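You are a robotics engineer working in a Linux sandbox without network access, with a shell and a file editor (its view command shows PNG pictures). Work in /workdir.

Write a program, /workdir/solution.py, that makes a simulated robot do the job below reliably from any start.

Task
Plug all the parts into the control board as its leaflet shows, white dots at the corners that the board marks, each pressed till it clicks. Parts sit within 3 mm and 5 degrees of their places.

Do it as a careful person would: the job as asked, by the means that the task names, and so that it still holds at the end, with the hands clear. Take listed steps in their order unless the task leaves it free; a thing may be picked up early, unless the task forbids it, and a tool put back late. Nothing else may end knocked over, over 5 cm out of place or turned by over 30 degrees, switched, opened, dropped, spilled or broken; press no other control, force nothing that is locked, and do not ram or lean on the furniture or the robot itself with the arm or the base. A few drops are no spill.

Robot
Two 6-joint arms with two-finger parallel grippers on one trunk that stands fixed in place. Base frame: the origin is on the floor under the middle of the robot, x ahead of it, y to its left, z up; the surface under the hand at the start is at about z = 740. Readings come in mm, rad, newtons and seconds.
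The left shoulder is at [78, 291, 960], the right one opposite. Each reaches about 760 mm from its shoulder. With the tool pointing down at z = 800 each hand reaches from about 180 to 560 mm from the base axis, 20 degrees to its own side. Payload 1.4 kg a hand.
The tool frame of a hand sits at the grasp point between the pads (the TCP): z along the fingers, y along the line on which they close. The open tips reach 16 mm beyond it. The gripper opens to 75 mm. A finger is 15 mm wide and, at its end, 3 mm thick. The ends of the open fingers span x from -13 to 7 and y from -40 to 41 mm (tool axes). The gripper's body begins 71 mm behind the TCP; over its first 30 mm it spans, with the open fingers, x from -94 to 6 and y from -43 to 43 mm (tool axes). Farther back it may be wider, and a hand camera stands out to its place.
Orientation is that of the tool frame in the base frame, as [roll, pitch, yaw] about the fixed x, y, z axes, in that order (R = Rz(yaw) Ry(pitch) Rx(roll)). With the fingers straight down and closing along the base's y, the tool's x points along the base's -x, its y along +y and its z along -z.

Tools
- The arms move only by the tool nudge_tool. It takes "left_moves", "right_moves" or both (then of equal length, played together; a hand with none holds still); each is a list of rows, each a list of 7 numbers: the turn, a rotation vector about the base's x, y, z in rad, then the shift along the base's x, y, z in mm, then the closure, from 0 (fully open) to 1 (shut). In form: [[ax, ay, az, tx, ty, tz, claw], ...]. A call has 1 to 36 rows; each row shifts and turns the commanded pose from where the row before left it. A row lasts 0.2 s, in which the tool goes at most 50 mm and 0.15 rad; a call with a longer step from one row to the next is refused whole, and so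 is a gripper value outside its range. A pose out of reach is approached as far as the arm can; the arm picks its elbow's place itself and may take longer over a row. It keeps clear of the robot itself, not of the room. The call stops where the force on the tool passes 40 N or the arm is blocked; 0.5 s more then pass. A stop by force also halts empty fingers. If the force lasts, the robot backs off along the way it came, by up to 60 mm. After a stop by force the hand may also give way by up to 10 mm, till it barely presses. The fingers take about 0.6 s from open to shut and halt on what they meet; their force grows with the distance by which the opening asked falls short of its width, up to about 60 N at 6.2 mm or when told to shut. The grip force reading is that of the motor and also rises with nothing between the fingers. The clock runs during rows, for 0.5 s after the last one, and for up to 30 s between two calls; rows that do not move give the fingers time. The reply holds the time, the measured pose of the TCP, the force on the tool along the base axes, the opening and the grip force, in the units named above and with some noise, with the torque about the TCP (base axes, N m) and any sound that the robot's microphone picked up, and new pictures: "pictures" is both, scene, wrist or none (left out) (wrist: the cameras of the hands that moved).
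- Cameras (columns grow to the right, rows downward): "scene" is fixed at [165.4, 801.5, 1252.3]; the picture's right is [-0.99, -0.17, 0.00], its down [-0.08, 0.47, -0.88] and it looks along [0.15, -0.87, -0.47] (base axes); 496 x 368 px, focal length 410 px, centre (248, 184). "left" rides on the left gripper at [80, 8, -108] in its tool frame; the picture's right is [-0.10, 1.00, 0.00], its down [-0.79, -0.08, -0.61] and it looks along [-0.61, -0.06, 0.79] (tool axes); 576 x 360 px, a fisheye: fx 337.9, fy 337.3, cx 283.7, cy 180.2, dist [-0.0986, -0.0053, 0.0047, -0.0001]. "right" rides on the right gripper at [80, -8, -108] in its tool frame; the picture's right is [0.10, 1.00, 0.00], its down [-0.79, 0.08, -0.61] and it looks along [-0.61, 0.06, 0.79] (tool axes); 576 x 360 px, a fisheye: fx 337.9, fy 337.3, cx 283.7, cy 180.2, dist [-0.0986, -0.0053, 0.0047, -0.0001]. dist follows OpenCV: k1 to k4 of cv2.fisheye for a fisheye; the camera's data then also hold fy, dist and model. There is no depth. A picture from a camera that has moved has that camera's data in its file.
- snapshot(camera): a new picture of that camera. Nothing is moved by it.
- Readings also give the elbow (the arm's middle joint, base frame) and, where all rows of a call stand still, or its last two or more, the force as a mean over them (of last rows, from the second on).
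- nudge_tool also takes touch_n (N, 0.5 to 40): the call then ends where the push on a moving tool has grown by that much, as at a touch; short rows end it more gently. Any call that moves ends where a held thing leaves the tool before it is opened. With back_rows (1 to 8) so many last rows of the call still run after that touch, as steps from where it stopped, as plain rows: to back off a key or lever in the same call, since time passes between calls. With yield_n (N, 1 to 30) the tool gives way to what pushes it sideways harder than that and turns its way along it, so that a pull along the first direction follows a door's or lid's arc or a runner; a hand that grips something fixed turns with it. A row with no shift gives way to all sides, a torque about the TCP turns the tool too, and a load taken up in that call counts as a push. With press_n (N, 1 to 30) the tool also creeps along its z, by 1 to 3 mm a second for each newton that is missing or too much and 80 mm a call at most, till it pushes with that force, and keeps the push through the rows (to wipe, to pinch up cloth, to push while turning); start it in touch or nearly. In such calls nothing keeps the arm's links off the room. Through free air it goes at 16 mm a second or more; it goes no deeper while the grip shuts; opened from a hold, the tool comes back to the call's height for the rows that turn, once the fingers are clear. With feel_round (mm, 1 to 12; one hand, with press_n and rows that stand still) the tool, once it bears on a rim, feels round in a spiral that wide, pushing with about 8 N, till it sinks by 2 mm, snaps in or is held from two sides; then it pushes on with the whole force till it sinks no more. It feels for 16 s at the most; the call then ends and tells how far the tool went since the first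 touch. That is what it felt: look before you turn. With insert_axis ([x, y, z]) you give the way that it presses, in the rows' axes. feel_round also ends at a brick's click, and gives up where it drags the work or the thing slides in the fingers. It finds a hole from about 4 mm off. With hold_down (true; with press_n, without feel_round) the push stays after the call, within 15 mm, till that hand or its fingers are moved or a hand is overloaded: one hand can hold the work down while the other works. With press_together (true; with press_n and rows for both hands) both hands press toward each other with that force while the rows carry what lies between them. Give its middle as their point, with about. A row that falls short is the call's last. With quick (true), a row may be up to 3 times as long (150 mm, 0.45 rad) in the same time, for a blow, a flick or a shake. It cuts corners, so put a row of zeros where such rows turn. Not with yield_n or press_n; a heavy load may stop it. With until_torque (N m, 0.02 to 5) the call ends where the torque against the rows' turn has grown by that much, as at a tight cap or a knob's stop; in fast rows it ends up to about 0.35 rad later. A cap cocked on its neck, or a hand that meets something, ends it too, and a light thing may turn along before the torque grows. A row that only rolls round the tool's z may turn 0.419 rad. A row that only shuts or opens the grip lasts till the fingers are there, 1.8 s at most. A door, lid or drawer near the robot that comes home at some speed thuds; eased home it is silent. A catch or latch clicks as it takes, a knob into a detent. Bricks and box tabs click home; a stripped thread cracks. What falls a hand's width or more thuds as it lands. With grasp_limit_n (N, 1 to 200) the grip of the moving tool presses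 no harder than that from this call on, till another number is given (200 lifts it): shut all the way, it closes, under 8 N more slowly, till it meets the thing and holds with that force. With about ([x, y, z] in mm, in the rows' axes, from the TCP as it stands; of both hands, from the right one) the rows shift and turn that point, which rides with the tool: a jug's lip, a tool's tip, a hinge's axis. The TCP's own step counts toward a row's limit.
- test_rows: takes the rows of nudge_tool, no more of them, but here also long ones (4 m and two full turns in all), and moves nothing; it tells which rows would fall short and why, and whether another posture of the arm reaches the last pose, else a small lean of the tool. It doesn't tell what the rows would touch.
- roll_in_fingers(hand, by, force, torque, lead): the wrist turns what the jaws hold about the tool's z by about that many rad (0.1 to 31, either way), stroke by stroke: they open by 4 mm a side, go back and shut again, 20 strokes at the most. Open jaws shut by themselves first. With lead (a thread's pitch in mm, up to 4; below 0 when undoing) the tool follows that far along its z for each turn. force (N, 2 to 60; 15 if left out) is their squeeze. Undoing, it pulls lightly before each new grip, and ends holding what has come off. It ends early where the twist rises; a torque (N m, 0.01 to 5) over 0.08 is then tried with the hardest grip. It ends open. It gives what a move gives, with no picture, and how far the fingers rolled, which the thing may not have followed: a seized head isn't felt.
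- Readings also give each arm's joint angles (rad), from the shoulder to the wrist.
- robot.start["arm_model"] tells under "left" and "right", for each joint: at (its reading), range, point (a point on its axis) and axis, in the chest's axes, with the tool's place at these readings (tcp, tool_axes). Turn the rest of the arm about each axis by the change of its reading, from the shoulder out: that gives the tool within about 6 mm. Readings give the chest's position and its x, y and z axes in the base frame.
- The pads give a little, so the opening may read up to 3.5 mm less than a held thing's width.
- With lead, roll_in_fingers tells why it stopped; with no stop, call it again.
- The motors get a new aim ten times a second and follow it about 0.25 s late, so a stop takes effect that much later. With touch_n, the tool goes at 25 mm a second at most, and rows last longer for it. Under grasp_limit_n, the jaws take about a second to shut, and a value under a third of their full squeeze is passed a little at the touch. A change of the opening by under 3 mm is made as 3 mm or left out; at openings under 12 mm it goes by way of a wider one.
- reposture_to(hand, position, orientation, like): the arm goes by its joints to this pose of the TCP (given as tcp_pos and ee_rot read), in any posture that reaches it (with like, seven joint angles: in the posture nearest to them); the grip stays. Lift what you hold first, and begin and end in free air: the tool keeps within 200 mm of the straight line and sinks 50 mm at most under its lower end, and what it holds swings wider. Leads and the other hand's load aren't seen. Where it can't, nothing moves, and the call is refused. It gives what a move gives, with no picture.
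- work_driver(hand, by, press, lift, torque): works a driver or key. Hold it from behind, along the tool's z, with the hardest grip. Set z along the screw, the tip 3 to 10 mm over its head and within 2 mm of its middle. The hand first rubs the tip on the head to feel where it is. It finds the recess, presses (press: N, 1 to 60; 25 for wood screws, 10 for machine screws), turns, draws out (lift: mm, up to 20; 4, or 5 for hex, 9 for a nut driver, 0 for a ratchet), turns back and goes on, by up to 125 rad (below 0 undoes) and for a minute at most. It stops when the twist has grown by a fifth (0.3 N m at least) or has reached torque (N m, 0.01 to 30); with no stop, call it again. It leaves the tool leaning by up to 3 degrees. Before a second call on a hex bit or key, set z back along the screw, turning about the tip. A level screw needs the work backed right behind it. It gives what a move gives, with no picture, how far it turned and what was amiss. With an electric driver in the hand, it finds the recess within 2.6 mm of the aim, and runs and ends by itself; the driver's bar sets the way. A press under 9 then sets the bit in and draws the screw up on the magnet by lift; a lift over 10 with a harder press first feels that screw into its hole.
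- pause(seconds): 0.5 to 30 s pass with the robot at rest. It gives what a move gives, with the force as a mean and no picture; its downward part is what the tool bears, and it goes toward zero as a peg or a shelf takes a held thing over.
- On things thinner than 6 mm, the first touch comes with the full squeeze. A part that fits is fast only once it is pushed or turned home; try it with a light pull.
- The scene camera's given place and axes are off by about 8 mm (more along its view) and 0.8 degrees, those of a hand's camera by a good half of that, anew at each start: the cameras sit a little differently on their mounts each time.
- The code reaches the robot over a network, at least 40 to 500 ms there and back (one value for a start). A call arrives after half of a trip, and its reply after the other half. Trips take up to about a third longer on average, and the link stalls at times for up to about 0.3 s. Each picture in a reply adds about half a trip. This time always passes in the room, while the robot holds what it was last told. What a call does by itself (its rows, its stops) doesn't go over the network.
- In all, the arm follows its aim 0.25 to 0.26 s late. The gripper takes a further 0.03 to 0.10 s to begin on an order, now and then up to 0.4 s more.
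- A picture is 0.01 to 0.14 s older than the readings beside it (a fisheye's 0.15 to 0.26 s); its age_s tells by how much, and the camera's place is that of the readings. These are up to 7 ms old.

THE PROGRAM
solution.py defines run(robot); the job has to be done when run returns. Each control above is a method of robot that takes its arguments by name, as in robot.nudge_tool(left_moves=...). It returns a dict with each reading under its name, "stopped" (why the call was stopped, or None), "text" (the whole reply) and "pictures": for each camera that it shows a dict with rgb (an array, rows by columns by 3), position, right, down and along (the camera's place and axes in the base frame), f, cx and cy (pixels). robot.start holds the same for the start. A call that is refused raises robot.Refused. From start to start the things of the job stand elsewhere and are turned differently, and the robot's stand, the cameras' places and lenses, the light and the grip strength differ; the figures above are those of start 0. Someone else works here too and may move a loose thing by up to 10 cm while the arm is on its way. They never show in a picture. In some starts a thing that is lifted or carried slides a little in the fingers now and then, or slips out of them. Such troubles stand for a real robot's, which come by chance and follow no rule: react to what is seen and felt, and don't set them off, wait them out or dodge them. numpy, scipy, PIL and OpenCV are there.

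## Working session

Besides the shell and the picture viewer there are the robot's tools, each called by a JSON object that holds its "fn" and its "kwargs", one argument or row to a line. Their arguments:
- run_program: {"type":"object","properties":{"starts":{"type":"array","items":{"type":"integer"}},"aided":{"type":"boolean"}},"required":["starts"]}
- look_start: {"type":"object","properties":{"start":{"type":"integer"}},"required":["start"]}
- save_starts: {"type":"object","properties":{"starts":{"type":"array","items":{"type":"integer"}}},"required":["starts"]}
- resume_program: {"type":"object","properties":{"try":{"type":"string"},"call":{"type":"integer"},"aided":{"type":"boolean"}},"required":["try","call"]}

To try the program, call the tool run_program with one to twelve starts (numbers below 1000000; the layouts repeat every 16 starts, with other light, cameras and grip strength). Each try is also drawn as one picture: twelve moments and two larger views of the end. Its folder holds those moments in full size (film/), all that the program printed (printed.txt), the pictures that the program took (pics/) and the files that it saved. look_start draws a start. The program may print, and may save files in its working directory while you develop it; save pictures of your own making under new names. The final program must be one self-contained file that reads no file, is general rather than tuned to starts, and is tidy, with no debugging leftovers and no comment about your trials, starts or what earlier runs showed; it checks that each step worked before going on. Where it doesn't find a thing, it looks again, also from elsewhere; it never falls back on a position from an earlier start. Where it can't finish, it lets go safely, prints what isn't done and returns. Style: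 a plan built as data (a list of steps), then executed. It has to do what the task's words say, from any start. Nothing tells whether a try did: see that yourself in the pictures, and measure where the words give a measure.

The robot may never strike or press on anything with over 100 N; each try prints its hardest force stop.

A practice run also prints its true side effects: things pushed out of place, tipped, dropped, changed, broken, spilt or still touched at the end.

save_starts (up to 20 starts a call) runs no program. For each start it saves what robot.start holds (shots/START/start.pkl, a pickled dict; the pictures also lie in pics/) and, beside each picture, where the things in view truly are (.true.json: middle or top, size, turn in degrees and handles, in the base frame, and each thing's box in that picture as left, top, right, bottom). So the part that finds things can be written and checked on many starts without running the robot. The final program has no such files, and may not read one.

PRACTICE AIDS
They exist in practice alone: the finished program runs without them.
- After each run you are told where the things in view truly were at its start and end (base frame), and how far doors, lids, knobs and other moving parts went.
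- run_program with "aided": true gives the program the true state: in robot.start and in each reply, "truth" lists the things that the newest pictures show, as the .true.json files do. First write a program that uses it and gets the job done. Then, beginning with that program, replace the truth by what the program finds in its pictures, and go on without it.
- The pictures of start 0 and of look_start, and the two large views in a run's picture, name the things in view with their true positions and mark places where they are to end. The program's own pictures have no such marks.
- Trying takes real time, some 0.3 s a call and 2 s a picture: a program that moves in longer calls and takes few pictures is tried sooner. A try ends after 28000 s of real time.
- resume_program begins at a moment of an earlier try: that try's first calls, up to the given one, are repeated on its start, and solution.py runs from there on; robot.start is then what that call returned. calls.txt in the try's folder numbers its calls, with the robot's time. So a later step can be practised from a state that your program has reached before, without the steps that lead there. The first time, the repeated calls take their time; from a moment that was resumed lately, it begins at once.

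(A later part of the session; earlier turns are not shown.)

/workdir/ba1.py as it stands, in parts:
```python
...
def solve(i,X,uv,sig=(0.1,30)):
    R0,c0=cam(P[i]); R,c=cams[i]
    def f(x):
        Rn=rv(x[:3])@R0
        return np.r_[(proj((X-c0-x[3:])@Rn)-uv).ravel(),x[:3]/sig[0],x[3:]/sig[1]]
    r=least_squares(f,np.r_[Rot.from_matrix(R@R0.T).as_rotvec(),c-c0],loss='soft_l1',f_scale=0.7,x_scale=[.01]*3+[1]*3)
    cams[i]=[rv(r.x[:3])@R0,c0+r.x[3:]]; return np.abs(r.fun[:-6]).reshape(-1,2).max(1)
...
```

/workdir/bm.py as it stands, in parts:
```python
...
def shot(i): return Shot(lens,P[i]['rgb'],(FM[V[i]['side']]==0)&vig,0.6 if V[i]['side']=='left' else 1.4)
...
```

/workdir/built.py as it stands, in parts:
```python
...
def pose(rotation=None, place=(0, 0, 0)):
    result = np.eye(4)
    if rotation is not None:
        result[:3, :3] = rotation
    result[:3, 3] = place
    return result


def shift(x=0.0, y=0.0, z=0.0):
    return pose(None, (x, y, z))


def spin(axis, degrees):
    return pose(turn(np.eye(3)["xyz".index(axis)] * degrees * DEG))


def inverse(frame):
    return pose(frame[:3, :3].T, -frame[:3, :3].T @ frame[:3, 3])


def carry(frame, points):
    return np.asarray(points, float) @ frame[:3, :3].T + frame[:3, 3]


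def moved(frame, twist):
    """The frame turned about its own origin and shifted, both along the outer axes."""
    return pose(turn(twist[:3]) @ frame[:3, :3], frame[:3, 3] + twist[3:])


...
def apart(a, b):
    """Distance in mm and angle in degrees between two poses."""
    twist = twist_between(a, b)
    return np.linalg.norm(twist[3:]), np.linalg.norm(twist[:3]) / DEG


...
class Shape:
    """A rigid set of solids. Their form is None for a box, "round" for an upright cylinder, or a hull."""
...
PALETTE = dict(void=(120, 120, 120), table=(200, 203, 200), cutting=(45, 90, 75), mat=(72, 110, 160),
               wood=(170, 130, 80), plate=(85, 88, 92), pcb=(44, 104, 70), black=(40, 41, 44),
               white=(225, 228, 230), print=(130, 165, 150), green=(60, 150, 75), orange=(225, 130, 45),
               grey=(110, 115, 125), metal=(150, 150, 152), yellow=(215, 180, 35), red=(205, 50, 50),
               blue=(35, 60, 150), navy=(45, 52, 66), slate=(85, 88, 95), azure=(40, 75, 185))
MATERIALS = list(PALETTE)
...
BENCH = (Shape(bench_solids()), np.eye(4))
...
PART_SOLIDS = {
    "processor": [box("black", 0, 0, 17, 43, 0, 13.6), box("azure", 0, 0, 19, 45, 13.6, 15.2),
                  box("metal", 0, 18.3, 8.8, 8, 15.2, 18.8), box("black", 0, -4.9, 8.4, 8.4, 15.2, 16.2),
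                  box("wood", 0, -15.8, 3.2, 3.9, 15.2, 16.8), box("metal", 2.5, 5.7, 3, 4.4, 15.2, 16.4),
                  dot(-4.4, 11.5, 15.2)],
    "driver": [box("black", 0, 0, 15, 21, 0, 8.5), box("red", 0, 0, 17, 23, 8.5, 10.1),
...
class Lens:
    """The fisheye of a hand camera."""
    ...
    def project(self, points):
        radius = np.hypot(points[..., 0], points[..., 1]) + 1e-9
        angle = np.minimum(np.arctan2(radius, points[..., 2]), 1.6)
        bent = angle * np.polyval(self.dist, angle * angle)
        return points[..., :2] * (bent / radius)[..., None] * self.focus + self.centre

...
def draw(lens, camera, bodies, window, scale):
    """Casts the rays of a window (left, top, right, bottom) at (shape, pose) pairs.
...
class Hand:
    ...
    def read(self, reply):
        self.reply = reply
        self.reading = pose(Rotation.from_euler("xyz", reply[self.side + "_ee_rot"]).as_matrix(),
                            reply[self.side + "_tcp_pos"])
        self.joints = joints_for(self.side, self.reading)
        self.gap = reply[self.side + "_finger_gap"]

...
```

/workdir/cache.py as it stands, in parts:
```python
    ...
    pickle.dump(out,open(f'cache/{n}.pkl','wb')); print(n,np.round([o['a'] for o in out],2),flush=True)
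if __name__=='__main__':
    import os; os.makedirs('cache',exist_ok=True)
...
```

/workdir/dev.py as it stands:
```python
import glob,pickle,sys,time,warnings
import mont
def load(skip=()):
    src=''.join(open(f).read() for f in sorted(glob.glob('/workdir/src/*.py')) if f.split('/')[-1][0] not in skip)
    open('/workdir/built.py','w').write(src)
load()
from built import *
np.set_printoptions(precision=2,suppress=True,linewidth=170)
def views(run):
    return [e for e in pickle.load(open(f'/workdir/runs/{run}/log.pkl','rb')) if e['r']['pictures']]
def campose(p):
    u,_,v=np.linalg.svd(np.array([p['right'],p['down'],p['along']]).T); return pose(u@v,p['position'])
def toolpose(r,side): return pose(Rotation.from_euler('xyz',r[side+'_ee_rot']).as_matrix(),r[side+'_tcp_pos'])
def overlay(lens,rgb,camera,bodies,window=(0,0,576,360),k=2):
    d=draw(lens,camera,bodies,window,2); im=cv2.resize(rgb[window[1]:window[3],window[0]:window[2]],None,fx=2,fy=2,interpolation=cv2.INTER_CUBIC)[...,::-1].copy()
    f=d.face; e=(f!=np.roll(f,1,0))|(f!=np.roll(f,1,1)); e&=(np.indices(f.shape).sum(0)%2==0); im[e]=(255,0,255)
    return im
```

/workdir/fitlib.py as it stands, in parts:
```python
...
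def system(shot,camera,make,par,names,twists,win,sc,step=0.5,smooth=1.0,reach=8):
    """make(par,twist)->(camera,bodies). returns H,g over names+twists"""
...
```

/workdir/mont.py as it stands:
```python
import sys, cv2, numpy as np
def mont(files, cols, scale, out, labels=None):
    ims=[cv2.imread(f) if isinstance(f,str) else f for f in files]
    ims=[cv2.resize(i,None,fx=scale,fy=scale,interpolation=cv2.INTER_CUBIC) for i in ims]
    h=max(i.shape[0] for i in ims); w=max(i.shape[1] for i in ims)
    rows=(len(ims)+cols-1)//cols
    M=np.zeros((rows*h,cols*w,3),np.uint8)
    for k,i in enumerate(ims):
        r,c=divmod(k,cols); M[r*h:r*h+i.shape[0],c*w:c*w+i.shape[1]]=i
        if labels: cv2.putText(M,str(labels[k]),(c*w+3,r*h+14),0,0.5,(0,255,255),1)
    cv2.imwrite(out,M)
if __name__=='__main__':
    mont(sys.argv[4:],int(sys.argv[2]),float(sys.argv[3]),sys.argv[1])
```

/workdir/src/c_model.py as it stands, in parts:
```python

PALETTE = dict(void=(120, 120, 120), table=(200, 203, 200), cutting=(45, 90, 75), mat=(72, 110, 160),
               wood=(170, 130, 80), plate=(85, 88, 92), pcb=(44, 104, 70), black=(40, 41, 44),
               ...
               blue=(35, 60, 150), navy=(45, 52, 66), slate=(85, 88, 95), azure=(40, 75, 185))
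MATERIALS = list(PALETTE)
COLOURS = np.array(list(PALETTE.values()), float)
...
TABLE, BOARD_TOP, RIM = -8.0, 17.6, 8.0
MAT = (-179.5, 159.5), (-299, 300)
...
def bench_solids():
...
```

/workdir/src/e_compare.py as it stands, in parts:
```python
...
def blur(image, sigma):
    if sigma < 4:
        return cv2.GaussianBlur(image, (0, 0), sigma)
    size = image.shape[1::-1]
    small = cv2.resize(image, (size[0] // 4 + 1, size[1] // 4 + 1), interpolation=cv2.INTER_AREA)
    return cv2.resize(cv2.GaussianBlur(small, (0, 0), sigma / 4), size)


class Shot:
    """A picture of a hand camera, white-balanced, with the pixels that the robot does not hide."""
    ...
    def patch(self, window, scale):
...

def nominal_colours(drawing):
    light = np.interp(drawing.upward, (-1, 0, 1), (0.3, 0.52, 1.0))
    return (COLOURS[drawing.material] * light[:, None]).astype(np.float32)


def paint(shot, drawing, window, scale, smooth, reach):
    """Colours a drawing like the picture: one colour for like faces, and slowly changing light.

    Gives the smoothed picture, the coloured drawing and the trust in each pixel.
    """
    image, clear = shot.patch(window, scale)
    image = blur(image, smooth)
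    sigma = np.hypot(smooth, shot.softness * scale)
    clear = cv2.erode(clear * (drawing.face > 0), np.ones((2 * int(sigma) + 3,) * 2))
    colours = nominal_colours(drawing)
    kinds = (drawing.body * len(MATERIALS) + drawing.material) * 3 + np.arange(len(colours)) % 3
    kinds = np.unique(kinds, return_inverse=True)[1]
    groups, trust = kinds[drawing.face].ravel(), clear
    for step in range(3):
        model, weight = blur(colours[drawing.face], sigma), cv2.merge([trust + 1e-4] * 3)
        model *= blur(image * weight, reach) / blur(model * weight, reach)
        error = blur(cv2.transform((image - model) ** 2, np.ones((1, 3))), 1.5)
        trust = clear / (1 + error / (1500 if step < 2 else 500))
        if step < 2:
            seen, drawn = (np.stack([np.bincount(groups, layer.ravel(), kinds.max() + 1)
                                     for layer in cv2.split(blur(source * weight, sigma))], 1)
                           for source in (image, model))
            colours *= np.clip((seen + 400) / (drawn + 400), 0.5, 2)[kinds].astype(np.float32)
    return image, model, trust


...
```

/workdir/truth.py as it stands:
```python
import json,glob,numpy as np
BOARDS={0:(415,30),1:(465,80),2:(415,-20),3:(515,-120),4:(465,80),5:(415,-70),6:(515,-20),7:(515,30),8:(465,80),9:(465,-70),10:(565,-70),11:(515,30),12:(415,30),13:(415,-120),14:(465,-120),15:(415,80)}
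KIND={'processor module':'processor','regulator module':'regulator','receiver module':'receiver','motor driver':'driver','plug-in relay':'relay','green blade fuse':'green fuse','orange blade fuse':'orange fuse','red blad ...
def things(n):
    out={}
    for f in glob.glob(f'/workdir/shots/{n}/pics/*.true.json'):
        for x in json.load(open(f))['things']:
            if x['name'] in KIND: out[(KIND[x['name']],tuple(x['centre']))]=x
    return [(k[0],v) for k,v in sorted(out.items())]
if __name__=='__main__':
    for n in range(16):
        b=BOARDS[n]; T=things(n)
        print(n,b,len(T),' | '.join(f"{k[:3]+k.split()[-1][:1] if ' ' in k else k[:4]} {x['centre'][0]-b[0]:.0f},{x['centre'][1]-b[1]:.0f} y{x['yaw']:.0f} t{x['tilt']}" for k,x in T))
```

```bash
cd /workdir; cat > data.py <<'E'
from dev import *
import truth
cv2.setNumThreads(1)
SH={k:Shape(v) for k,v in PART_SOLIDS.items()}
def cached(n): return pickle.load(open(f'/workdir/cache/{n}.pkl','rb'))
def true_pose(kind,x,n):
    s=SH[kind]; R=spin('z',x['yaw']+90)@spin('y',-90 if x['tilt']>60 else 0); mid=(s.low.min(0)+s.high.max(0))/2
    b=truth.BOARDS[n]; c=np.array(x['centre'])-[b[0],b[1],748]
    T=shift(*c)@R@shift(*-mid)
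    if x['tilt'] in(0,90):
        lo=carry(T,s.lattice)[...,2].min()
        if abs(lo)<1.5: T=shift(z=-lo)@T
    return T
def true_parts(n): return [(k,true_pose(k,x,n),x['tilt']) for k,x in truth.things(n)]
E
cat > t.py <<'E'
from data import *
from collections import defaultdict
C=defaultdict(list)
for n in range(15):
    TP=[t for t in true_parts(n) if t[2] in(0,90)]
    for v in cached(n)[::2]:
        lens=Lens(v['p']); clear=np.unpackbits(v['clear']).reshape(360,576); img=v['p']['rgb'].astype(np.float32)
        d=draw(lens,v['cam'],[BENCH]+[(SH[k],T) for k,T,_ in TP],(0,0,576,360),1)
        key=(d.body*100+d.material)*3+(d.upward>.7)+(d.upward>-.5); K=key[d.face].astype(np.float32)
        ok=(cv2.erode(K,np.ones((5,5)))==cv2.dilate(K,np.ones((5,5))))&(clear>0)&(d.depth<450)&(d.face>0)
        mat=ok&(K==MATERIALS.index('mat')*3+2)
        if mat.sum()<500: continue
        g=np.median(img[mat],0)/PALETTE['mat']
        for k in np.unique(K[ok]).astype(int):
            m=ok&(K==k)
            if m.sum()>=6: b=k//300; C[(TP[b-1][0] if b else 'bench',MATERIALS[k//3%100],k%3)].append(np.median(img[m],0)/g)
for k,v in sorted(C.items()):
    v=np.array(v); l=np.log(v+12); 
    if len(v)>4: print(k,len(v),np.median(v,0).round(),'lum',np.percentile(np.exp(l.mean(1)-np.median(l.mean(1))),[5,95]).round(2),'chroma sd',(1.5*np.median(np.abs((l-l.mean(1,keepdims=True))-np.median(l-l.mean(1,keepdims=True),0)),0)).round(2))
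E
export OMP_NUM_THREADS=1 OPENBLAS_NUM_THREADS=1; time python3 t.py
```

```text
('bench', 'black', np.int64(1)) 57 [ 3. 12. 10.] lum [0.8  1.37] chroma sd [0.07 0.09 0.06]
('bench', 'black', np.int64(2)) 105 [44. 49. 57.] lum [0.89 1.06] chroma sd [0.01 0.01 0.01]
('bench', 'cutting', np.int64(2)) 89 [54. 95. 84.] lum [0.72 1.12] chroma sd [0.02 0.01 0.01]
('bench', 'green', np.int64(1)) 21 [13. 62. 30.] lum [0.83 1.33] chroma sd [0.05 0.05 0.02]
('bench', 'grey', np.int64(1)) 16 [27. 38. 41.] lum [0.71 1.15] chroma sd [0.03 0.03 0.01]
('bench', 'mat', np.int64(2)) 105 [ 72. 110. 160.] lum [1. 1.] chroma sd [0. 0. 0.]
('bench', 'metal', np.int64(1)) 9 [101. 115. 126.] lum [0.39 1.27] chroma sd [0.04 0.01 0.02]
('bench', 'metal', np.int64(2)) 15 [163. 184. 201.] lum [0.84 1.24] chroma sd [0.01 0.01 0.01]
('bench', 'orange', np.int64(1)) 6 [80. 47. 14.] lum [0.79 1.17] chroma sd [0.04 0.03 0.04]
('bench', 'pcb', np.int64(2)) 102 [ 43. 101.  77.] lum [0.84 1.21] chroma sd [0.06 0.05 0.01]
('bench', 'plate', np.int64(1)) 21 [20. 29. 42.] lum [0.87 1.77] chroma sd [0.04 0.01 0.02]
('bench', 'plate', np.int64(2)) 105 [61. 70. 81.] lum [0.8 1.2] chroma sd [0.01 0.01 0.01]
('bench', 'print', np.int64(2)) 8 [149. 175. 175.] lum [0.81 1.16] chroma sd [0.02 0.01 0.  ]
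('bench', 'table', np.int64(2)) 105 [162. 172. 173.] lum [0.55 1.31] chroma sd [0.02 0.01 0.03]
('driver', 'black', np.int64(1)) 34 [11. 17. 27.] lum [0.83 1.21] chroma sd [0.03 0.02 0.03]
('driver', 'black', np.int64(2)) 44 [58. 63. 70.] lum [0.75 1.27] chroma sd [0.01 0.01 0.01]
('driver', 'blue', np.int64(1)) 31 [ 6. 28. 73.] lum [0.6  1.26] chroma sd [0.15 0.05 0.09]
('green fuse', 'green', np.int64(1)) 10 [16. 62. 47.] lum [0.65 1.42] chroma sd [0.16 0.21 0.03]
('green fuse', 'green', np.int64(2)) 36 [ 49. 171.  92.] lum [0.86 1.14] chroma sd [0.04 0.04 0.01]
('green fuse', 'metal', np.int64(2)) 14 [121. 136. 141.] lum [0.9  1.72] chroma sd [0.01 0.01 0.01]
('green terminal', 'green', np.int64(1)) 43 [19. 63. 42.] lum [0.76 1.25] chroma sd [0.04 0.05 0.05]
('green terminal', 'green', np.int64(2)) 33 [ 55. 143.  87.] lum [0.79 1.22] chroma sd [0.04 0.05 0.02]
('grey terminal', 'grey', np.int64(1)) 31 [34. 42. 55.] lum [0.7  1.26] chroma sd [0.02 0.01 0.02]
('grey terminal', 'grey', np.int64(2)) 24 [ 99. 113. 131.] lum [0.77 1.15] chroma sd [0.01 0.   0.01]
('knob', 'black', np.int64(1)) 27 [ 9. 15. 24.] lum [0.83 1.14] chroma sd [0.04 0.02 0.03]
('knob', 'metal', np.int64(2)) 32 [176. 193. 208.] lum [0.81 1.42] chroma sd [0.01 0.   0.01]
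('orange fuse', 'metal', np.int64(2)) 10 [154. 159. 165.] lum [0.71 1.28] chroma sd [0.02 0.01 0.02]
('orange fuse', 'orange', np.int64(2)) 31 [222. 145.  49.] lum [0.81 1.16] chroma sd [0.05 0.03 0.08]
('orange terminal', 'orange', np.int64(1)) 11 [68. 42. 26.] lum [0.78 1.1 ] chroma sd [0.14 0.04 0.18]
('orange terminal', 'orange', np.int64(2)) 20 [196. 121.  62.] lum [0.78 1.26] chroma sd [0.09 0.03 0.13]
('processor', 'azure', np.int64(2)) 32 [ 52.  92. 184.] lum [0.77 1.18] chroma sd [0.07 0.01 0.07]
('processor', 'black', np.int64(1)) 28 [ 9. 15. 24.] lum [0.78 1.27] chroma sd [0.03 0.02 0.03]
('processor', 'black', np.int64(2)) 11 [47. 53. 60.] lum [0.89 1.47] chroma sd [0.01 0.01 0.02]
('processor', 'metal', np.int64(2)) 11 [146. 162. 174.] lum [0.7  1.26] chroma sd [0.02 0.01 0.02]
('receiver', 'navy', np.int64(1)) 41 [17. 27. 42.] lum [0.75 1.25] chroma sd [0.04 0.01 0.03]
('receiver', 'navy', np.int64(2)) 33 [58. 63. 66.] lum [0.78 1.42] chroma sd [0.03 0.01 0.03]
('receiver', 'yellow', np.int64(2)) 42 [182. 174.  78.] lum [0.76 1.2 ] chroma sd [0.02 0.02 0.04]
('red fuse', 'metal', np.int64(2)) 21 [137. 147. 161.] lum [0.61 1.45] chroma sd [0.01 0.01 0.02]
('red fuse', 'red', np.int64(1)) 8 [54. 20. 31.] lum [0.81 1.35] chroma sd [0.19 0.08 0.15]
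('red fuse', 'red', np.int64(2)) 41 [198.  53.  48.] lum [0.79 1.36] chroma sd [0.07 0.02 0.05]
('regulator', 'metal', np.int64(2)) 5 [160. 177. 192.] lum [0.77 1.56] chroma sd [0.01 0.   0.01]
('regulator', 'slate', np.int64(2)) 22 [ 99. 112. 125.] lum [0.68 1.11] chroma sd [0.01 0.   0.01]
('relay', 'black', np.int64(1)) 38 [11. 17. 27.] lum [0.76 1.25] chroma sd [0.05 0.02 0.03]
('relay', 'black', np.int64(2)) 54 [50. 55. 60.] lum [0.74 1.45] chroma sd [0.01 0.01 0.02]
('relay', 'yellow', np.int64(1)) 61 [71. 65. 27.] lum [0.81 1.26] chroma sd [0.09 0.06 0.15]
('relay', 'yellow', np.int64(2)) 90 [216. 200.  48.] lum [0.79 1.22] chroma sd [0.04 0.04 0.09]
real	0m17.710s
user	0m16.099s
sys	0m1.562s
```

```bash
cd /workdir; python3 - <<'E'
s=open('src/c_model.py').read()
a=s.index("PALETTE = dict("); b=s.index("MATERIALS = list")
s=s[:a]+'''PALETTE = dict(void=(120, 120, 120), table=(200, 188, 172), cutting=(61, 95, 76), mat=(82, 110, 145),
               wood=(185, 130, 75), plate=(69, 70, 74), pcb=(49, 101, 70), black=(52, 51, 53),
               white=(230, 230, 230), print=(150, 172, 150), green=(60, 155, 81), orange=(238, 133, 50),
               grey=(112, 113, 117), metal=(170, 170, 170), yellow=(235, 195, 50), red=(215, 53, 46),
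               blue=(32, 72, 165), azure=(56, 90, 168), navy=(60, 66, 78))
'''+s[b:]
s=s.replace('"slate"','"grey"')
open('src/c_model.py','w').write(s)
s=open('src/e_compare.py').read()
a=s.index("def nominal_colours"); b=s.index("def paint")
s=s[:a]+'''def lit(materials, upward):
    """The colours of faces whose normals point upward by so much; the mat tints those in shade."""
    light = np.interp(upward, (-1, 0, 1), (0.22, 0.35, 1.0))[..., None]
    return (COLOURS[materials] * light + (1 - light) * (-2, 0, 7)).astype(np.float32)


def nominal_colours(drawing):
    return lit(drawing.material, drawing.upward)


'''+s[b:]
open('src/e_compare.py','w').write(s)
E
cat > src/e_find.py <<'E'


# ---------------------------------------------------------------- finding parts

def sphere(count):
    index = np.arange(count) + 0.5
    z, angle = 1 - 2 * index / count, index * np.pi * (3 - 5 ** 0.5)
    return np.stack([np.sqrt(1 - z * z) * np.cos(angle), np.sqrt(1 - z * z) * np.sin(angle), z], 1)


DIRECTIONS = sphere(240).astype(np.float32)
SLOPES = np.array([0, 0.55, 1.0])
RESTS = {"upright": np.eye(4), "back": spin("y", -90), "front": spin("y", 90), "left": spin("x", -90),
         "right": spin("x", 90), "head": spin("y", 180)}


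def surface(shape, spacing):
    """Spots on all faces of a shape: rows of place, normal, area and material."""
    spots = []
    for low, high, form, material in zip(shape.low, shape.high, shape.forms, shape.materials):
        half, counts = (high - low) / 2, np.maximum(((high - low) / spacing).round(), 1).astype(int)
        for axis, sign in itertools.product(range(3), (-1, 1)):
            ticks = [[sign] if k == axis else (np.arange(n) + 0.5) * 2 / n - 1 for k, n in enumerate(counts)]
            units = np.array(list(itertools.product(*ticks)))
            area = 4 * half.prod() / half[axis] / len(units)
            for unit in units if area > 1.5 else ():
                normal, radius = sign * np.eye(3)[axis], np.hypot(*unit[:2])
                if form and axis < 2:
                    unit = np.r_[unit[:2] / radius, unit[2]]
                    normal = unit * (1, 1, 0)
                if not form or axis < 2 or radius < 1:
                    spots.append([*(low + half * (1 + unit)), *normal, area / (radius ** 2 if form and axis < 2 else 1),
                                  material])
    return np.array(spots, np.float32)


class Kind:
    """One kind of part: its shape, spots on its surface, and from which directions each can be seen."""

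    def __init__(self, name):
        self.name, self.shape = name, Shape(PART_SOLIDS[name])
        self.turns = range(0, 360, 15) if name == "knob" else (0, 180) if name == "relay" or "fuse" in name else (0,)
        self.low, self.high = self.shape.low.min(0), self.shape.high.max(0)
        self.middle = (self.low + self.high) / 2
        spots = surface(self.shape, 2.6)
        eyes, rays = (spots[:, None, :3] + 100 * DIRECTIONS).T, -DIRECTIONS.T[..., None]
        first = np.min([(enter_cylinder if form else enter_box)(eyes, rays, low, high)[0]
                        for low, high, form in zip(self.shape.low, self.shape.high, self.shape.forms)], 0)
        facing = DIRECTIONS @ spots[:, 3:6].T > 0
        open_to = (first > 99.95) & facing
        used = open_to.sum(0) > 15
        self.open_to = (open_to | ~facing & (open_to.sum(0) > 90))[:, used]
        self.points, self.normals, self.areas = spots[used, :3], spots[used, 3:6], spots[used, 6]
        self.materials, self.spot_material = np.unique(spots[used, 7].astype(int), return_inverse=True)
        corners = np.r_[self.shape.lattice[[not form for form in self.shape.forms]].reshape(-1, 3), self.points]
        self.corners = corners[ConvexHull(corners).vertices]

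    def centre(self, frame):
        return frame[..., :3, :3] @ self.middle + frame[..., :3, 3]

    def resting(self, attitude, x, y, ground):
        """The pose with that attitude whose middle is over (x, y) and which touches the ground."""
        lowest = carry(attitude, self.corners)[:, 2].min()
        return shift(*(x, y) - carry(attitude, self.middle)[:2], ground - lowest) @ attitude


def ground_height(x, y):
    on_mat = (MAT[0][0] < x) & (x < MAT[0][1]) & (MAT[1][0] < y) & (y < MAT[1][1])
    return np.where((np.abs(x) < 70) & (np.abs(y) < 110), BOARD_TOP, np.where(on_mat, 0, TABLE + 1))


def tone(colours):
    return np.log(np.maximum(colours, 0) + np.float32(14))


def oddness(difference, darker=0.3, lighter=0.3):
    """From 0 to 1, how unlike two tones are, if light and shade may differ by about so much."""
    red, green, blue = np.moveaxis(difference, -1, 0)
    light = (red + green + blue) / 3
    cost = (red * red + green * green + blue * blue - 3 * light * light) / 0.13 ** 2
    cost += (light / np.where(light < 0, np.float32(darker), np.float32(lighter))) ** 2
    return cost / (cost + 3)


class View:
    """A picture from a known pose, with what in it differs from the bodies known to be there."""

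    def __init__(self, shot, camera, bodies):
        self.shot, self.camera = shot, camera
        drawing = draw(shot.lens, camera, bodies, shot.whole, 1)
        image, model, trust = paint(shot, drawing, shot.whole, 1, 0.5, 24)
        plain = np.select([drawing.material == MATERIALS.index(name) for name in ("mat", "pcb", "table")],
                          [1, 0.2, 0.1]).astype(np.float32)[drawing.face] * (trust > 0.5)
        seen, drawn = (layer * plain[..., None] for layer in (image, nominal_colours(drawing)[drawing.face]))
        gain = np.divide(*(blur(layer, 24) + 0.02 * layer.mean((0, 1)) + 1e-4 for layer in (seen, drawn)))
        seen = tone(image / gain)
        odd = oddness(seen - tone(model / gain), 0.35, 0.2) * (drawing.face > 0)
        depth = cv2.dilate(drawing.depth, np.ones((3, 3)))
        self.layers = np.dstack([seen, odd, shot.clear, depth]).astype(np.float16)

    def pixels(self, points):
        return self.shot.lens.project(carry(inverse(self.camera), points)).astype(np.float32)

    def sample(self, points):
        """Tone, oddness, clearness and known depth where the points appear."""
        size = self.shot.lens.size
        pixels = self.pixels(points)
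        low = np.clip(pixels.min((0, 1)).astype(int) - 1, 0, size - 2)
        high = np.clip(pixels.max((0, 1)).astype(int) + 2, low + 2, size)
        layers = self.layers[low[1]:high[1], low[0]:high[0]].astype(np.float32)
        seen, rest = (cv2.remap(np.ascontiguousarray(part), pixels - low.astype(np.float32), None, cv2.INTER_LINEAR)
                      for part in (layers[..., :3], layers[..., 3:]))
        return seen, *cv2.split(rest)

    def worth(self, place):
        """How much this view can tell about a part at the place."""
        _, _, clear, depth = self.sample(place + 14 * DIRECTIONS[None, ::8])
        distance = np.linalg.norm(place - self.camera[:3, 3])
        return (clear * (depth > distance - 40)).mean() ** 3 * (200 / distance) ** 2


def evidence(kind, seen, odd, clear):
    """How much better than the known bodies each material of a part, in shade to lit, explains each pixel."""
    colours = tone(lit(*np.meshgrid(kind.materials, SLOPES, indexing="ij"))).reshape(-1, 3)
    return np.stack([(odd - oddness(seen - colour)) * clear for colour in colours])


class Patch:
    """The evidence for a part round a place, as a camera turned to it would see it."""

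    HALF = 45

    def __init__(self, kind, view, place):
        self.kind, self.eye = kind, view.camera[:3, 3]
        self.distance = np.linalg.norm(place - self.eye)
        along = (place - self.eye) / self.distance
        right = np.cross(view.camera[:3, 1], along)
        right /= np.linalg.norm(right)
        axes = np.stack([right, np.cross(along, right), along], 1)
        self.inward = inverse(pose(axes, self.eye))
        ticks = np.arange(-self.HALF, self.HALF + 1)
        seen, odd, clear, depth = view.sample(place + np.stack(np.meshgrid(ticks, ticks), -1) @ axes[:, :2].T)
        layers = np.array([cv2.resize(layer, None, fx=2, fy=2)
                           for layer in (*evidence(kind, seen, odd, clear), clear, depth)])
        self.evidence, self.clear, self.depth = layers[:-2].ravel(), layers[-2].ravel(), layers[-1].ravel()

    def rate(self, frames):
        """For a stack of poses: the evidence over the part's outline, and the area in view, in square mm."""
        kind, width = self.kind, 4 * self.HALF + 2
        views = (self.inward @ frames).astype(np.float32)
        x, y, z = np.moveaxis(views[:, :3, :3] @ kind.points.T + views[:, :3, 3:], 1, 0)
        zoom = np.float32(2 * self.distance) / z
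        column, row = (np.clip(k * zoom + width // 2, 0, width - 1).astype(np.int32) for k in (x, y))
        cells = row * width + column
        toward = np.einsum("nij,ni->nj", frames[:, :3, :3], self.eye - kind.centre(frames))
        toward = (toward / np.linalg.norm(toward, axis=1, keepdims=True)).astype(np.float32)
        areas = np.maximum(toward @ kind.normals.T, 0) * kind.areas * kind.open_to[(toward @ DIRECTIONS.T).argmax(1)]
        areas *= (z < self.depth[cells] + 2) * zoom * zoom / 4
        upward = frames[:, 2, :3].astype(np.float32) @ kind.normals.T
        layer = kind.spot_material * len(SLOPES) + (upward > 0.28) + (upward > 0.78)
        return (self.evidence[layer * width * width + cells] * areas).sum(1), (self.clear[cells] * areas).sum(1)


Match = namedtuple("Match", "score quality frame")


class Matcher:
    """Rates poses of one kind of part near one place, by the views that show the place best."""

    def __init__(self, kind, views, place, count=3):
        self.kind = kind
        worths = np.array([view.worth(place) for view in views])
        best = [k for k in np.argsort(-worths)[:count] if worths[k] > 0.15 * worths.max() > 0.005]
        self.patches = [Patch(kind, views[k], place) for k in best]
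        self.weights = np.sqrt(worths[best]) / np.sqrt(worths[best]).sum()
        self.random = np.random.default_rng(0)

    def rate(self, frames):
        rates = sum(weight * np.array(patch.rate(frames)) for weight, patch in zip(self.weights, self.patches))
        return rates[0], rates[0] / (rates[1] + 20)

    def improve(self, frame, spread, rounds=5, count=70):
        """Closes in on the best pose within about so many degrees round and mm along each axis."""
        spread = np.array(spread) * np.repeat([DEG, 1], 3)
        for _ in range(rounds):
            twists = self.random.normal(size=(count, 6)) * spread
            centred = frame @ shift(*self.kind.middle)
            frames = np.tile(centred, (count, 1, 1))
            frames[:, :3, :3] = Rotation.from_rotvec(twists[:, :3]).as_matrix() @ centred[:3, :3]
            frames[:, :3, 3] += twists[:, 3:]
            elite = twists[np.argsort(-self.rate(frames @ shift(*-self.kind.middle))[0])[:count // 7]]
            frame = moved(centred, elite.mean(0)) @ shift(*-self.kind.middle)
            spread = 0.5 * spread + 0.55 * elite.std(0)
        return Match(*np.ravel(self.rate(frame[None])), frame)

    def explore(self, x, y, keep=4):
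        """The best poses near (x, y) of the part resting on any of its faces, best first."""
        kind, ground = self.kind, ground_height(x, y)
        attitudes = [spin("z", yaw) @ rest for name, rest in RESTS.items()
                     if len(kind.turns) == 1 or name not in ("front", "right")
                     for yaw in range(0, 360, 20) if name not in ("upright", "head") or yaw < 360 / len(kind.turns)]
        frames = np.array([kind.resting(attitude, x, y, ground) for attitude in attitudes])
        tries = np.array([shift(*step) @ frames for step in ((0, 0), (5, 0), (-5, 0), (0, 5), (0, -5))])
        scores = np.array([self.rate(row)[0] for row in tries])
        starts = [tries[scores[:, k].argmax(), k] for k in np.argsort(-scores.max(0))[:4 * keep]]
        for spread, rounds, count in (((1, 1, 7, 2.5, 2.5, 0.5), 2, keep), ((6, 6, 4, 1.5, 1.5, 1.5), 6, keep)):
            matches = sorted((self.improve(frame, spread, rounds, 21 * rounds // 2 + 14) for frame in starts),
                             key=lambda match: -match.score)
            matches = [match for k, match in enumerate(matches)
                       if all(mismatch(kind, match.frame, better.frame)[1] > 25 for better in matches[:k])]
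            starts = [match.frame for match in matches[:count]]
        return matches


def mismatch(kind, a, b):
    """Distance and angle between two poses of a part, not counting turns that leave it looking the same."""
    a, b = a @ shift(*kind.middle), b @ shift(*kind.middle)
    return min((apart(a @ spin("z", angle), b) for angle in kind.turns), key=lambda pair: pair[1])


def likely_places(kinds, views, count):
    """For each kind, the places on the bench that show most of its colours."""
    cell = 4
    x, y = np.mgrid[-216:204:cell, -324:332:cell]
    floor = np.stack([x, y, ground_height(x, y) + 9], -1)
    heats, total = np.zeros((len(kinds), *x.shape), np.float32), 0.05
    for view in views:
        seen, odd, clear, depth = view.sample(floor)
        distance = np.linalg.norm(floor - view.camera[:3, 3], axis=-1)
        weight = (clear * (depth > distance - 30) * (200 / distance) ** 3).astype(np.float32)
        total += weight
        for heat, kind in zip(heats, kinds):
            heat += evidence(kind, seen, odd, weight).max(0).clip(0)
    places = []
    for heat in heats / total:
        heat = blur(heat.astype(np.float32), 1.5)
        heat -= 0.8 * blur(heat, 6)
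        peaks = np.argwhere((heat == cv2.dilate(heat, np.ones((7, 7)))) & (heat > 0.03))
        places.append([floor[tuple(peak)] for peak in sorted(peaks, key=lambda peak: -heat[tuple(peak)])[:count]])
    return places
E
cat > t.py <<'E'
from data import *
t=time.time(); KINDS={k:Kind(k) for k in PART_SOLIDS}; print(time.time()-t,[len(k.points) for k in KINDS.values()])
def getviews(n):
    C=cached(n); lens={s:Lens([v for v in C if v['side']==s][0]['p']) for s in('left','right')}
    return [View(Shot(lens[v['side']],v['p']['rgb'],np.unpackbits(v['clear']).reshape(360,576)),v['cam'],[BENCH]) for v in C if v['a']>.6]
if __name__=='__main__':
  n=int(sys.argv[1]); t=time.time(); V=getviews(n); print('views',time.time()-t); t=time.time()
  P=likely_places(list(KINDS.values()),V,12); print('places',time.time()-t)
  for k,T,tilt in true_parts(n):
    K=KINDS[k]; c=K.centre(T); pl=P[list(KINDS).index(k)]; d=[np.linalg.norm(p[:2]-c[:2]) for p in pl]; i=np.argmin(d); t=time.time()
    M=Matcher(K,V,pl[i]); R=M.explore(*pl[i][:2])
    print(f'{k:16}t{tilt} rank {i} d {d[i]:.0f} true',np.ravel(M.rate(T[None])),[(int(m.score),round(float(m.quality),2),*[round(float(z),1) for z in mismatch(K,m.frame,T)]) for m in R[:3]],round(time.time()-t,1))
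  mont.mont([(v.layers[::-1,::-1,3]*v.layers[::-1,::-1,4]*255).astype(np.uint8)[...,None].repeat(3,2) for v in V[:6]],3,1,'v/a.png')
E
export OMP_NUM_THREADS=1 OPENBLAS_NUM_THREADS=1; time python3 t.py 10
```

```text
0.44161486625671387 [562, 508, 284, 440, 427, 424, 338, 252, 359, 359, 359, 296]
views 1.511469841003418
places 0.5431516170501709
driver          t90 rank 3 d 4 true [71.91  0.14] [(87, 0.17, 0.2, 9.4), (79, 0.19, 5.4, 76.6), (55, 0.11, 2.1, 172.3)] 0.3
driver          t90 rank 5 d 6 true [68.57  0.13] [(86, 0.17, 2.7, 170.6), (72, 0.14, 0.4, 5.0), (47, 0.1, 2.3, 167.9)] 0.3
green fuse      t90 rank 2 d 7 true [114.5    0.14] [(202, 0.27, 1.4, 22.8), (135, 0.19, 6.7, 130.5), (124, 0.17, 5.1, 68.3)] 0.2
green terminal  t90 rank 6 d 2 true [86.12  0.19] [(98, 0.21, 1.2, 6.9), (77, 0.16, 1.8, 176.9), (69, 0.16, 1.0, 96.3)] 0.2
green terminal  t90 rank 1 d 3 true [123.5    0.26] [(157, 0.37, 3.0, 177.5), (137, 0.29, 1.3, 3.4), (132, 0.33, 3.3, 80.1)] 0.2
grey terminal   t90 rank 0 d 3 true [354.45   0.4 ] [(381, 0.44, 1.3, 7.2), (347, 0.43, 2.1, 173.4), (339, 0.42, 3.2, 159.2)] 0.3
knob            t0 rank 1 d 2 true [156.66   0.33] [(168, 0.35, 1.0, 4.2), (81, 0.17, 0.9, 175.7), (74, 0.19, 0.8, 88.2)] 0.4
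orange fuse     t90 rank 1 d 4 true [322.74   0.39] [(324, 0.39, 0.4, 2.2), (214, 0.26, 1.6, 81.0), (212, 0.26, 2.7, 87.9)] 0.2
orange terminal t90 rank 4 d 10 true [123.95   0.21] [(123, 0.21, 2.0, 168.5), (122, 0.21, 1.4, 179.4), (107, 0.22, 2.5, 115.2)] 0.3
processor       t21 rank 5 d 10 true [125.92   0.12] [(310, 0.32, 2.1, 19.0), (155, 0.17, 3.2, 102.8), (153, 0.16, 3.5, 175.8)] 0.3
receiver        t0 rank 4 d 4 true [185.02   0.24] [(189, 0.25, 0.6, 3.1), (149, 0.2, 1.0, 177.9), (130, 0.18, 4.6, 168.0)] 0.3
red fuse        t90 rank 1 d 6 true [245.22   0.3 ] [(258, 0.32, 1.2, 3.9), (172, 0.22, 1.3, 83.0), (167, 0.21, 2.7, 91.4)] 0.2
regulator       t0 rank 2 d 2 true [113.98   0.23] [(127, 0.26, 1.1, 1.1), (86, 0.19, 1.6, 56.1), (74, 0.15, 1.3, 168.3)] 0.2
relay           t90 rank 1 d 7 true [374.55   0.41] [(386, 0.42, 1.2, 7.9), (320, 0.4, 1.5, 82.5), (265, 0.29, 1.9, 42.9)] 0.3
relay           t90 rank 0 d 3 true [392.79   0.46] [(399, 0.47, 1.4, 2.1), (307, 0.47, 2.4, 89.9), (290, 0.33, 4.0, 86.8)] 0.2
real	0m7.066s
user	0m6.789s
sys	0m0.212s
```

View /workdir/v/a.png

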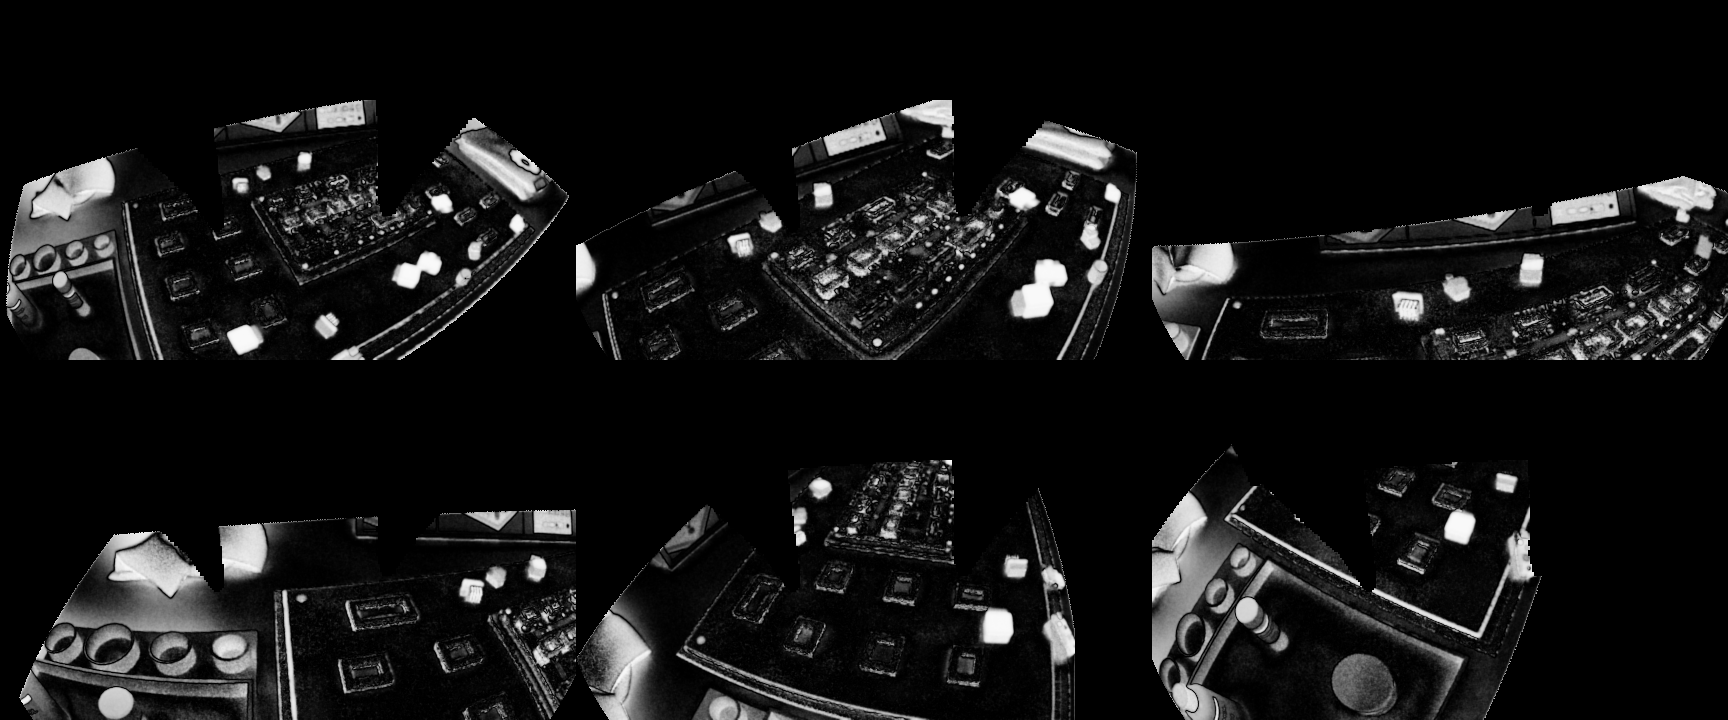

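```bash
cd /workdir; cat > t2.py <<'E'
from data import *
C=cached(10); ims=[]
for i,w in((5,(30,40,230,240)),(3,(200,0,400,140)),(12,(0,0,200,200)),(11,(0,0,200,200))):
    v=C[i]; lens=Lens(v['p']); d=draw(lens,v['cam'],[BENCH],w,2); 
    a=cv2.resize(v['p']['rgb'][w[1]:w[3],w[0]:w[2]],None,fx=2,fy=2,interpolation=cv2.INTER_CUBIC); b=blur(nominal_colours(d)[d.face],1.5).clip(0,255).astype(np.uint8)
    ims+=[a[::-1,::-1,::-1],b[::-1,::-1,::-1]]
mont.mont(ims,4,1,'v/a.png')
E
python3 t2.py
```

```text
(no output)
```

View /workdir/v/a.png

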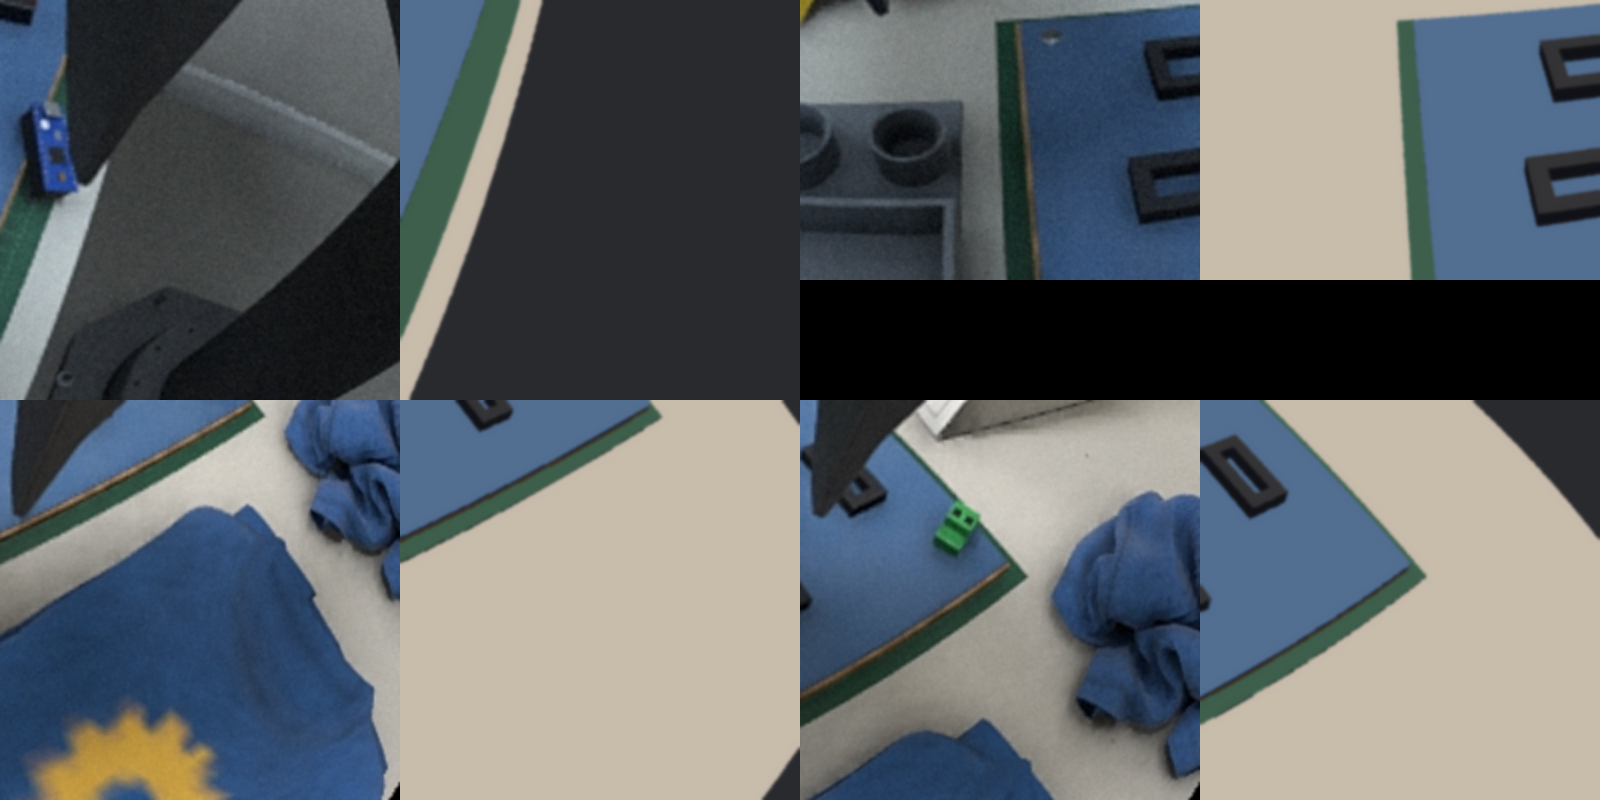

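```bash
cd /workdir; cat fitlib.py; cat > t2.py <<'E'
from data import *
from fitlib import *
from multiprocessing import Pool
par=dict(mx0=-178.,mx1=158.,my0=-297.5,my1=298.,wx0=-180.5,wx1=160.5,wy0=-300.,wy1=300.5,wz=-1.5,cx0=-201.,cx1=169.,cy0=-308.,cy1=308.,cz=-7.,tx=-215.)
rest=bench_solids()[4:]
def B(p): return Shape([("table",(p['tx'],330),(-560,560),(-38,p['cz']-2)),("cutting",(p['cx0'],p['cx1']),(p['cy0'],p['cy1']),(p['cz']-2,p['cz'])),("wood",(p['wx0'],p['wx1']),(p['wy0'],p['wy1']),(p['cz'],p['wz'])),("mat",(p['mx0'],p['mx1']),(p['my0'],p['my1']),(p['wz'],0))]+rest)
VS=[cached(n)[i] for n,ii in((10,(3,4,5,6,12,13)),(1,(2,4,5,6,10,11,12,13)),(13,(3,4,6,11,12,13))) for i in ii]
def one(a):
    k,par,cam=a; v=VS[k]; s=Shot(Lens(v['p']),v['p']['rgb'],np.unpackbits(v['clear']).reshape(360,576)); n=len(par)
    E=np.diag([.003]*3+[.5]*3)
    H,g=system(s,cam,lambda p,t:(moved(cam,t),[(B(p),np.eye(4))]),par,list(par),E,(0,0,576,360),1,step=.7,smooth=.8,reach=12)
    return H,g,E
if __name__=='__main__':
  cams=[v['cam'] for v in VS]; n=len(par)
  for it in range(5):
    R=Pool(2).map(one,[(k,par,c) for k,c in enumerate(cams)])
    H=np.eye(n); g=np.zeros(n)
    for h,gg,E in R: K=h[:n,n:]@np.linalg.inv(h[n:,n:]+1e-3*np.eye(6)); H+=h[:n,:n]-K@h[n:,:n]; g+=gg[:n]-K@gg[n:]
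    d=np.linalg.solve(H,g)*1.3
    for k,(h,gg,E) in enumerate(R): cams[k]=moved(cams[k],E@np.linalg.solve(h[n:,n:]+1e-3*np.eye(6),gg[n:]*1.3-h[n:,:n]@d))
    par={k:round(float(v+x),2) for (k,v),x in zip(par.items(),d)}; print(par,flush=True)
E
export OMP_NUM_THREADS=1 OPENBLAS_NUM_THREADS=1; time python3 t2.py
```

```text
from dev import *
def keyed(d,bodies):
    return ((d.body+1)*64+d.material)*3+np.arange(len(d.body))%3
def colour_table(shot,d,win,sc,smooth,reach):
    image,model,trust=paint(shot,d,win,sc,smooth,reach)
    k=keyed(d,None); tab=np.zeros((64*3*40,3),np.float32); tab[k]=nominal_colours(d)
    sig=np.hypot(smooth,shot.softness*sc); g=k[d.face].ravel()
    for it in range(4):
        m=blur(tab[k][d.face],sig); w=cv2.merge([trust+1e-4]*3); gain=blur(image*w,reach*2)/blur(m*w,reach*2)
        a,b=(np.stack([np.bincount(g,l.ravel(),len(tab)) for l in cv2.split(blur(s*w,sig))],1) for s in (model,m*gain))
        tab*=((a+100)/(b+100)).astype(np.float32)
    m=blur(tab[k][d.face],sig); gain=blur(model*w,reach)/blur(m*w,reach)
    return image,model,trust,tab,gain,sig
def system(shot,camera,make,par,names,twists,win,sc,step=0.5,smooth=1.0,reach=8):
    """make(par,twist)->(camera,bodies). returns H,g over names+twists"""
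    cam0,b0=make(par,np.zeros(6)); d=draw(shot.lens,cam0,b0,win,sc)
    image,model,trust,tab,gain,sig=colour_table(shot,d,win,sc,smooth,reach)
    sw=np.sqrt(trust)[...,None]; cols=[]
    def pic(cam,b,w):
        dd=draw(shot.lens,cam,b,w,sc); c=tab[keyed(dd,b)]; z=c.sum(1)==0; c[z]=nominal_colours(dd)[z]
        return blur(c[dd.face],sig)
    from scipy import sparse
    N=image.size; idx=np.arange(N).reshape(image.shape)
    def col(a,b,w,h):
        dlt=(pic(*a,w)-pic(*b,w))/(2*h); sl=np.s_[int((w[1]-win[1])*sc):int((w[3]-win[1])*sc),int((w[0]-win[0])*sc):int((w[2]-win[0])*sc)]
        v=dlt*gain[sl]*sw[sl]; m=np.abs(v*h)>0.05
        return sparse.csc_matrix((v[m],idx[sl][m],[0,m.sum()]),shape=(N,1))
    for n in names:
        a=make({**par,n:par[n]+step},np.zeros(6)); b=make({**par,n:par[n]-step},np.zeros(6)); pts=[]
        for (s1,f1),(s2,f2) in zip(a[1],b[1]):
            if s1 is s2 and (f1==f2).all(): continue
            ch=(np.abs(carry(f1,s1.lattice)-carry(f2,s2.lattice)).max((1,2))>1e-6); pts.append(carry(inverse(cam0)@f1,s1.lattice[ch]).reshape(-1,3))
        pts=np.concatenate(pts) if pts else np.zeros((0,3))
        if len(pts):
            uv=shot.lens.project(pts); lo=np.clip(uv.min(0)-8,win[:2],win[2:]).astype(int); hi=np.clip(uv.max(0)+9,win[:2],win[2:]).astype(int)
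        if not len(pts) or (hi-lo).min()<4: cols.append(sparse.csc_matrix((N,1))); continue
        cols.append(col(a,b,(*lo,*hi),step))
    for t in twists:
        cols.append(col(make(par,np.array(t)),make(par,-np.array(t)),win,1))
    J=sparse.hstack(cols).tocsc(); r=((image-model)*sw).ravel()
    return (J.T@J).toarray()/3000/sc**2,J.T@r/3000/sc**2
def schur(H,g,n):
    W=H[:n,n:]@np.linalg.inv(H[n:,n:]+1e-3*np.eye(len(H)-n)); return H[:n,:n]-W@H[n:,:n],g[:n]-W@g[n:]
{'mx0': -178.55, 'mx1': 157.92, 'my0': -297.07, 'my1': 298.31, 'wx0': -180.6, 'wx1': 158.87, 'wy0': -299.59, 'wy1': 300.92, 'wz': -1.38, 'cx0': -200.72, 'cx1': 169.32, 'cy0': -308.48, 'cy1': 309.3, 'cz': -7.36, 'tx': -215.24}
{'mx0': -178.63, 'mx1': 157.78, 'my0': -296.94, 'my1': 298.47, 'wx0': -180.46, 'wx1': 158.91, 'wy0': -299.52, 'wy1': 301.04, 'wz': -1.39, 'cx0': -200.67, 'cx1': 169.68, 'cy0': -308.59, 'cy1': 309.9, 'cz': -7.52, 'tx': -215.88}
{'mx0': -178.64, 'mx1': 157.74, 'my0': -296.89, 'my1': 298.55, 'wx0': -180.4, 'wx1': 158.84, 'wy0': -299.5, 'wy1': 301.08, 'wz': -1.49, 'cx0': -200.63, 'cx1': 169.76, 'cy0': -308.63, 'cy1': 310.09, 'cz': -7.58, 'tx': -216.57}
{'mx0': -178.63, 'mx1': 157.7, 'my0': -296.87, 'my1': 298.57, 'wx0': -180.36, 'wx1': 158.91, 'wy0': -299.48, 'wy1': 301.06, 'wz': -1.55, 'cx0': -200.6, 'cx1': 169.79, 'cy0': -308.64, 'cy1': 310.14, 'cz': -7.59, 'tx': -217.05}
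{'mx0': -178.61, 'mx1': 157.7, 'my0': -296.85, 'my1': 298.6, 'wx0': -180.33, 'wx1': 158.93, 'wy0': -299.46, 'wy1': 301.06, 'wz': -1.6, 'cx0': -200.57, 'cx1': 169.82, 'cy0': -308.63, 'cy1': 310.18, 'cz': -7.62, 'tx': -217.54}
real	1m7.980s
user	2m5.143s
sys	0m1.290s
```

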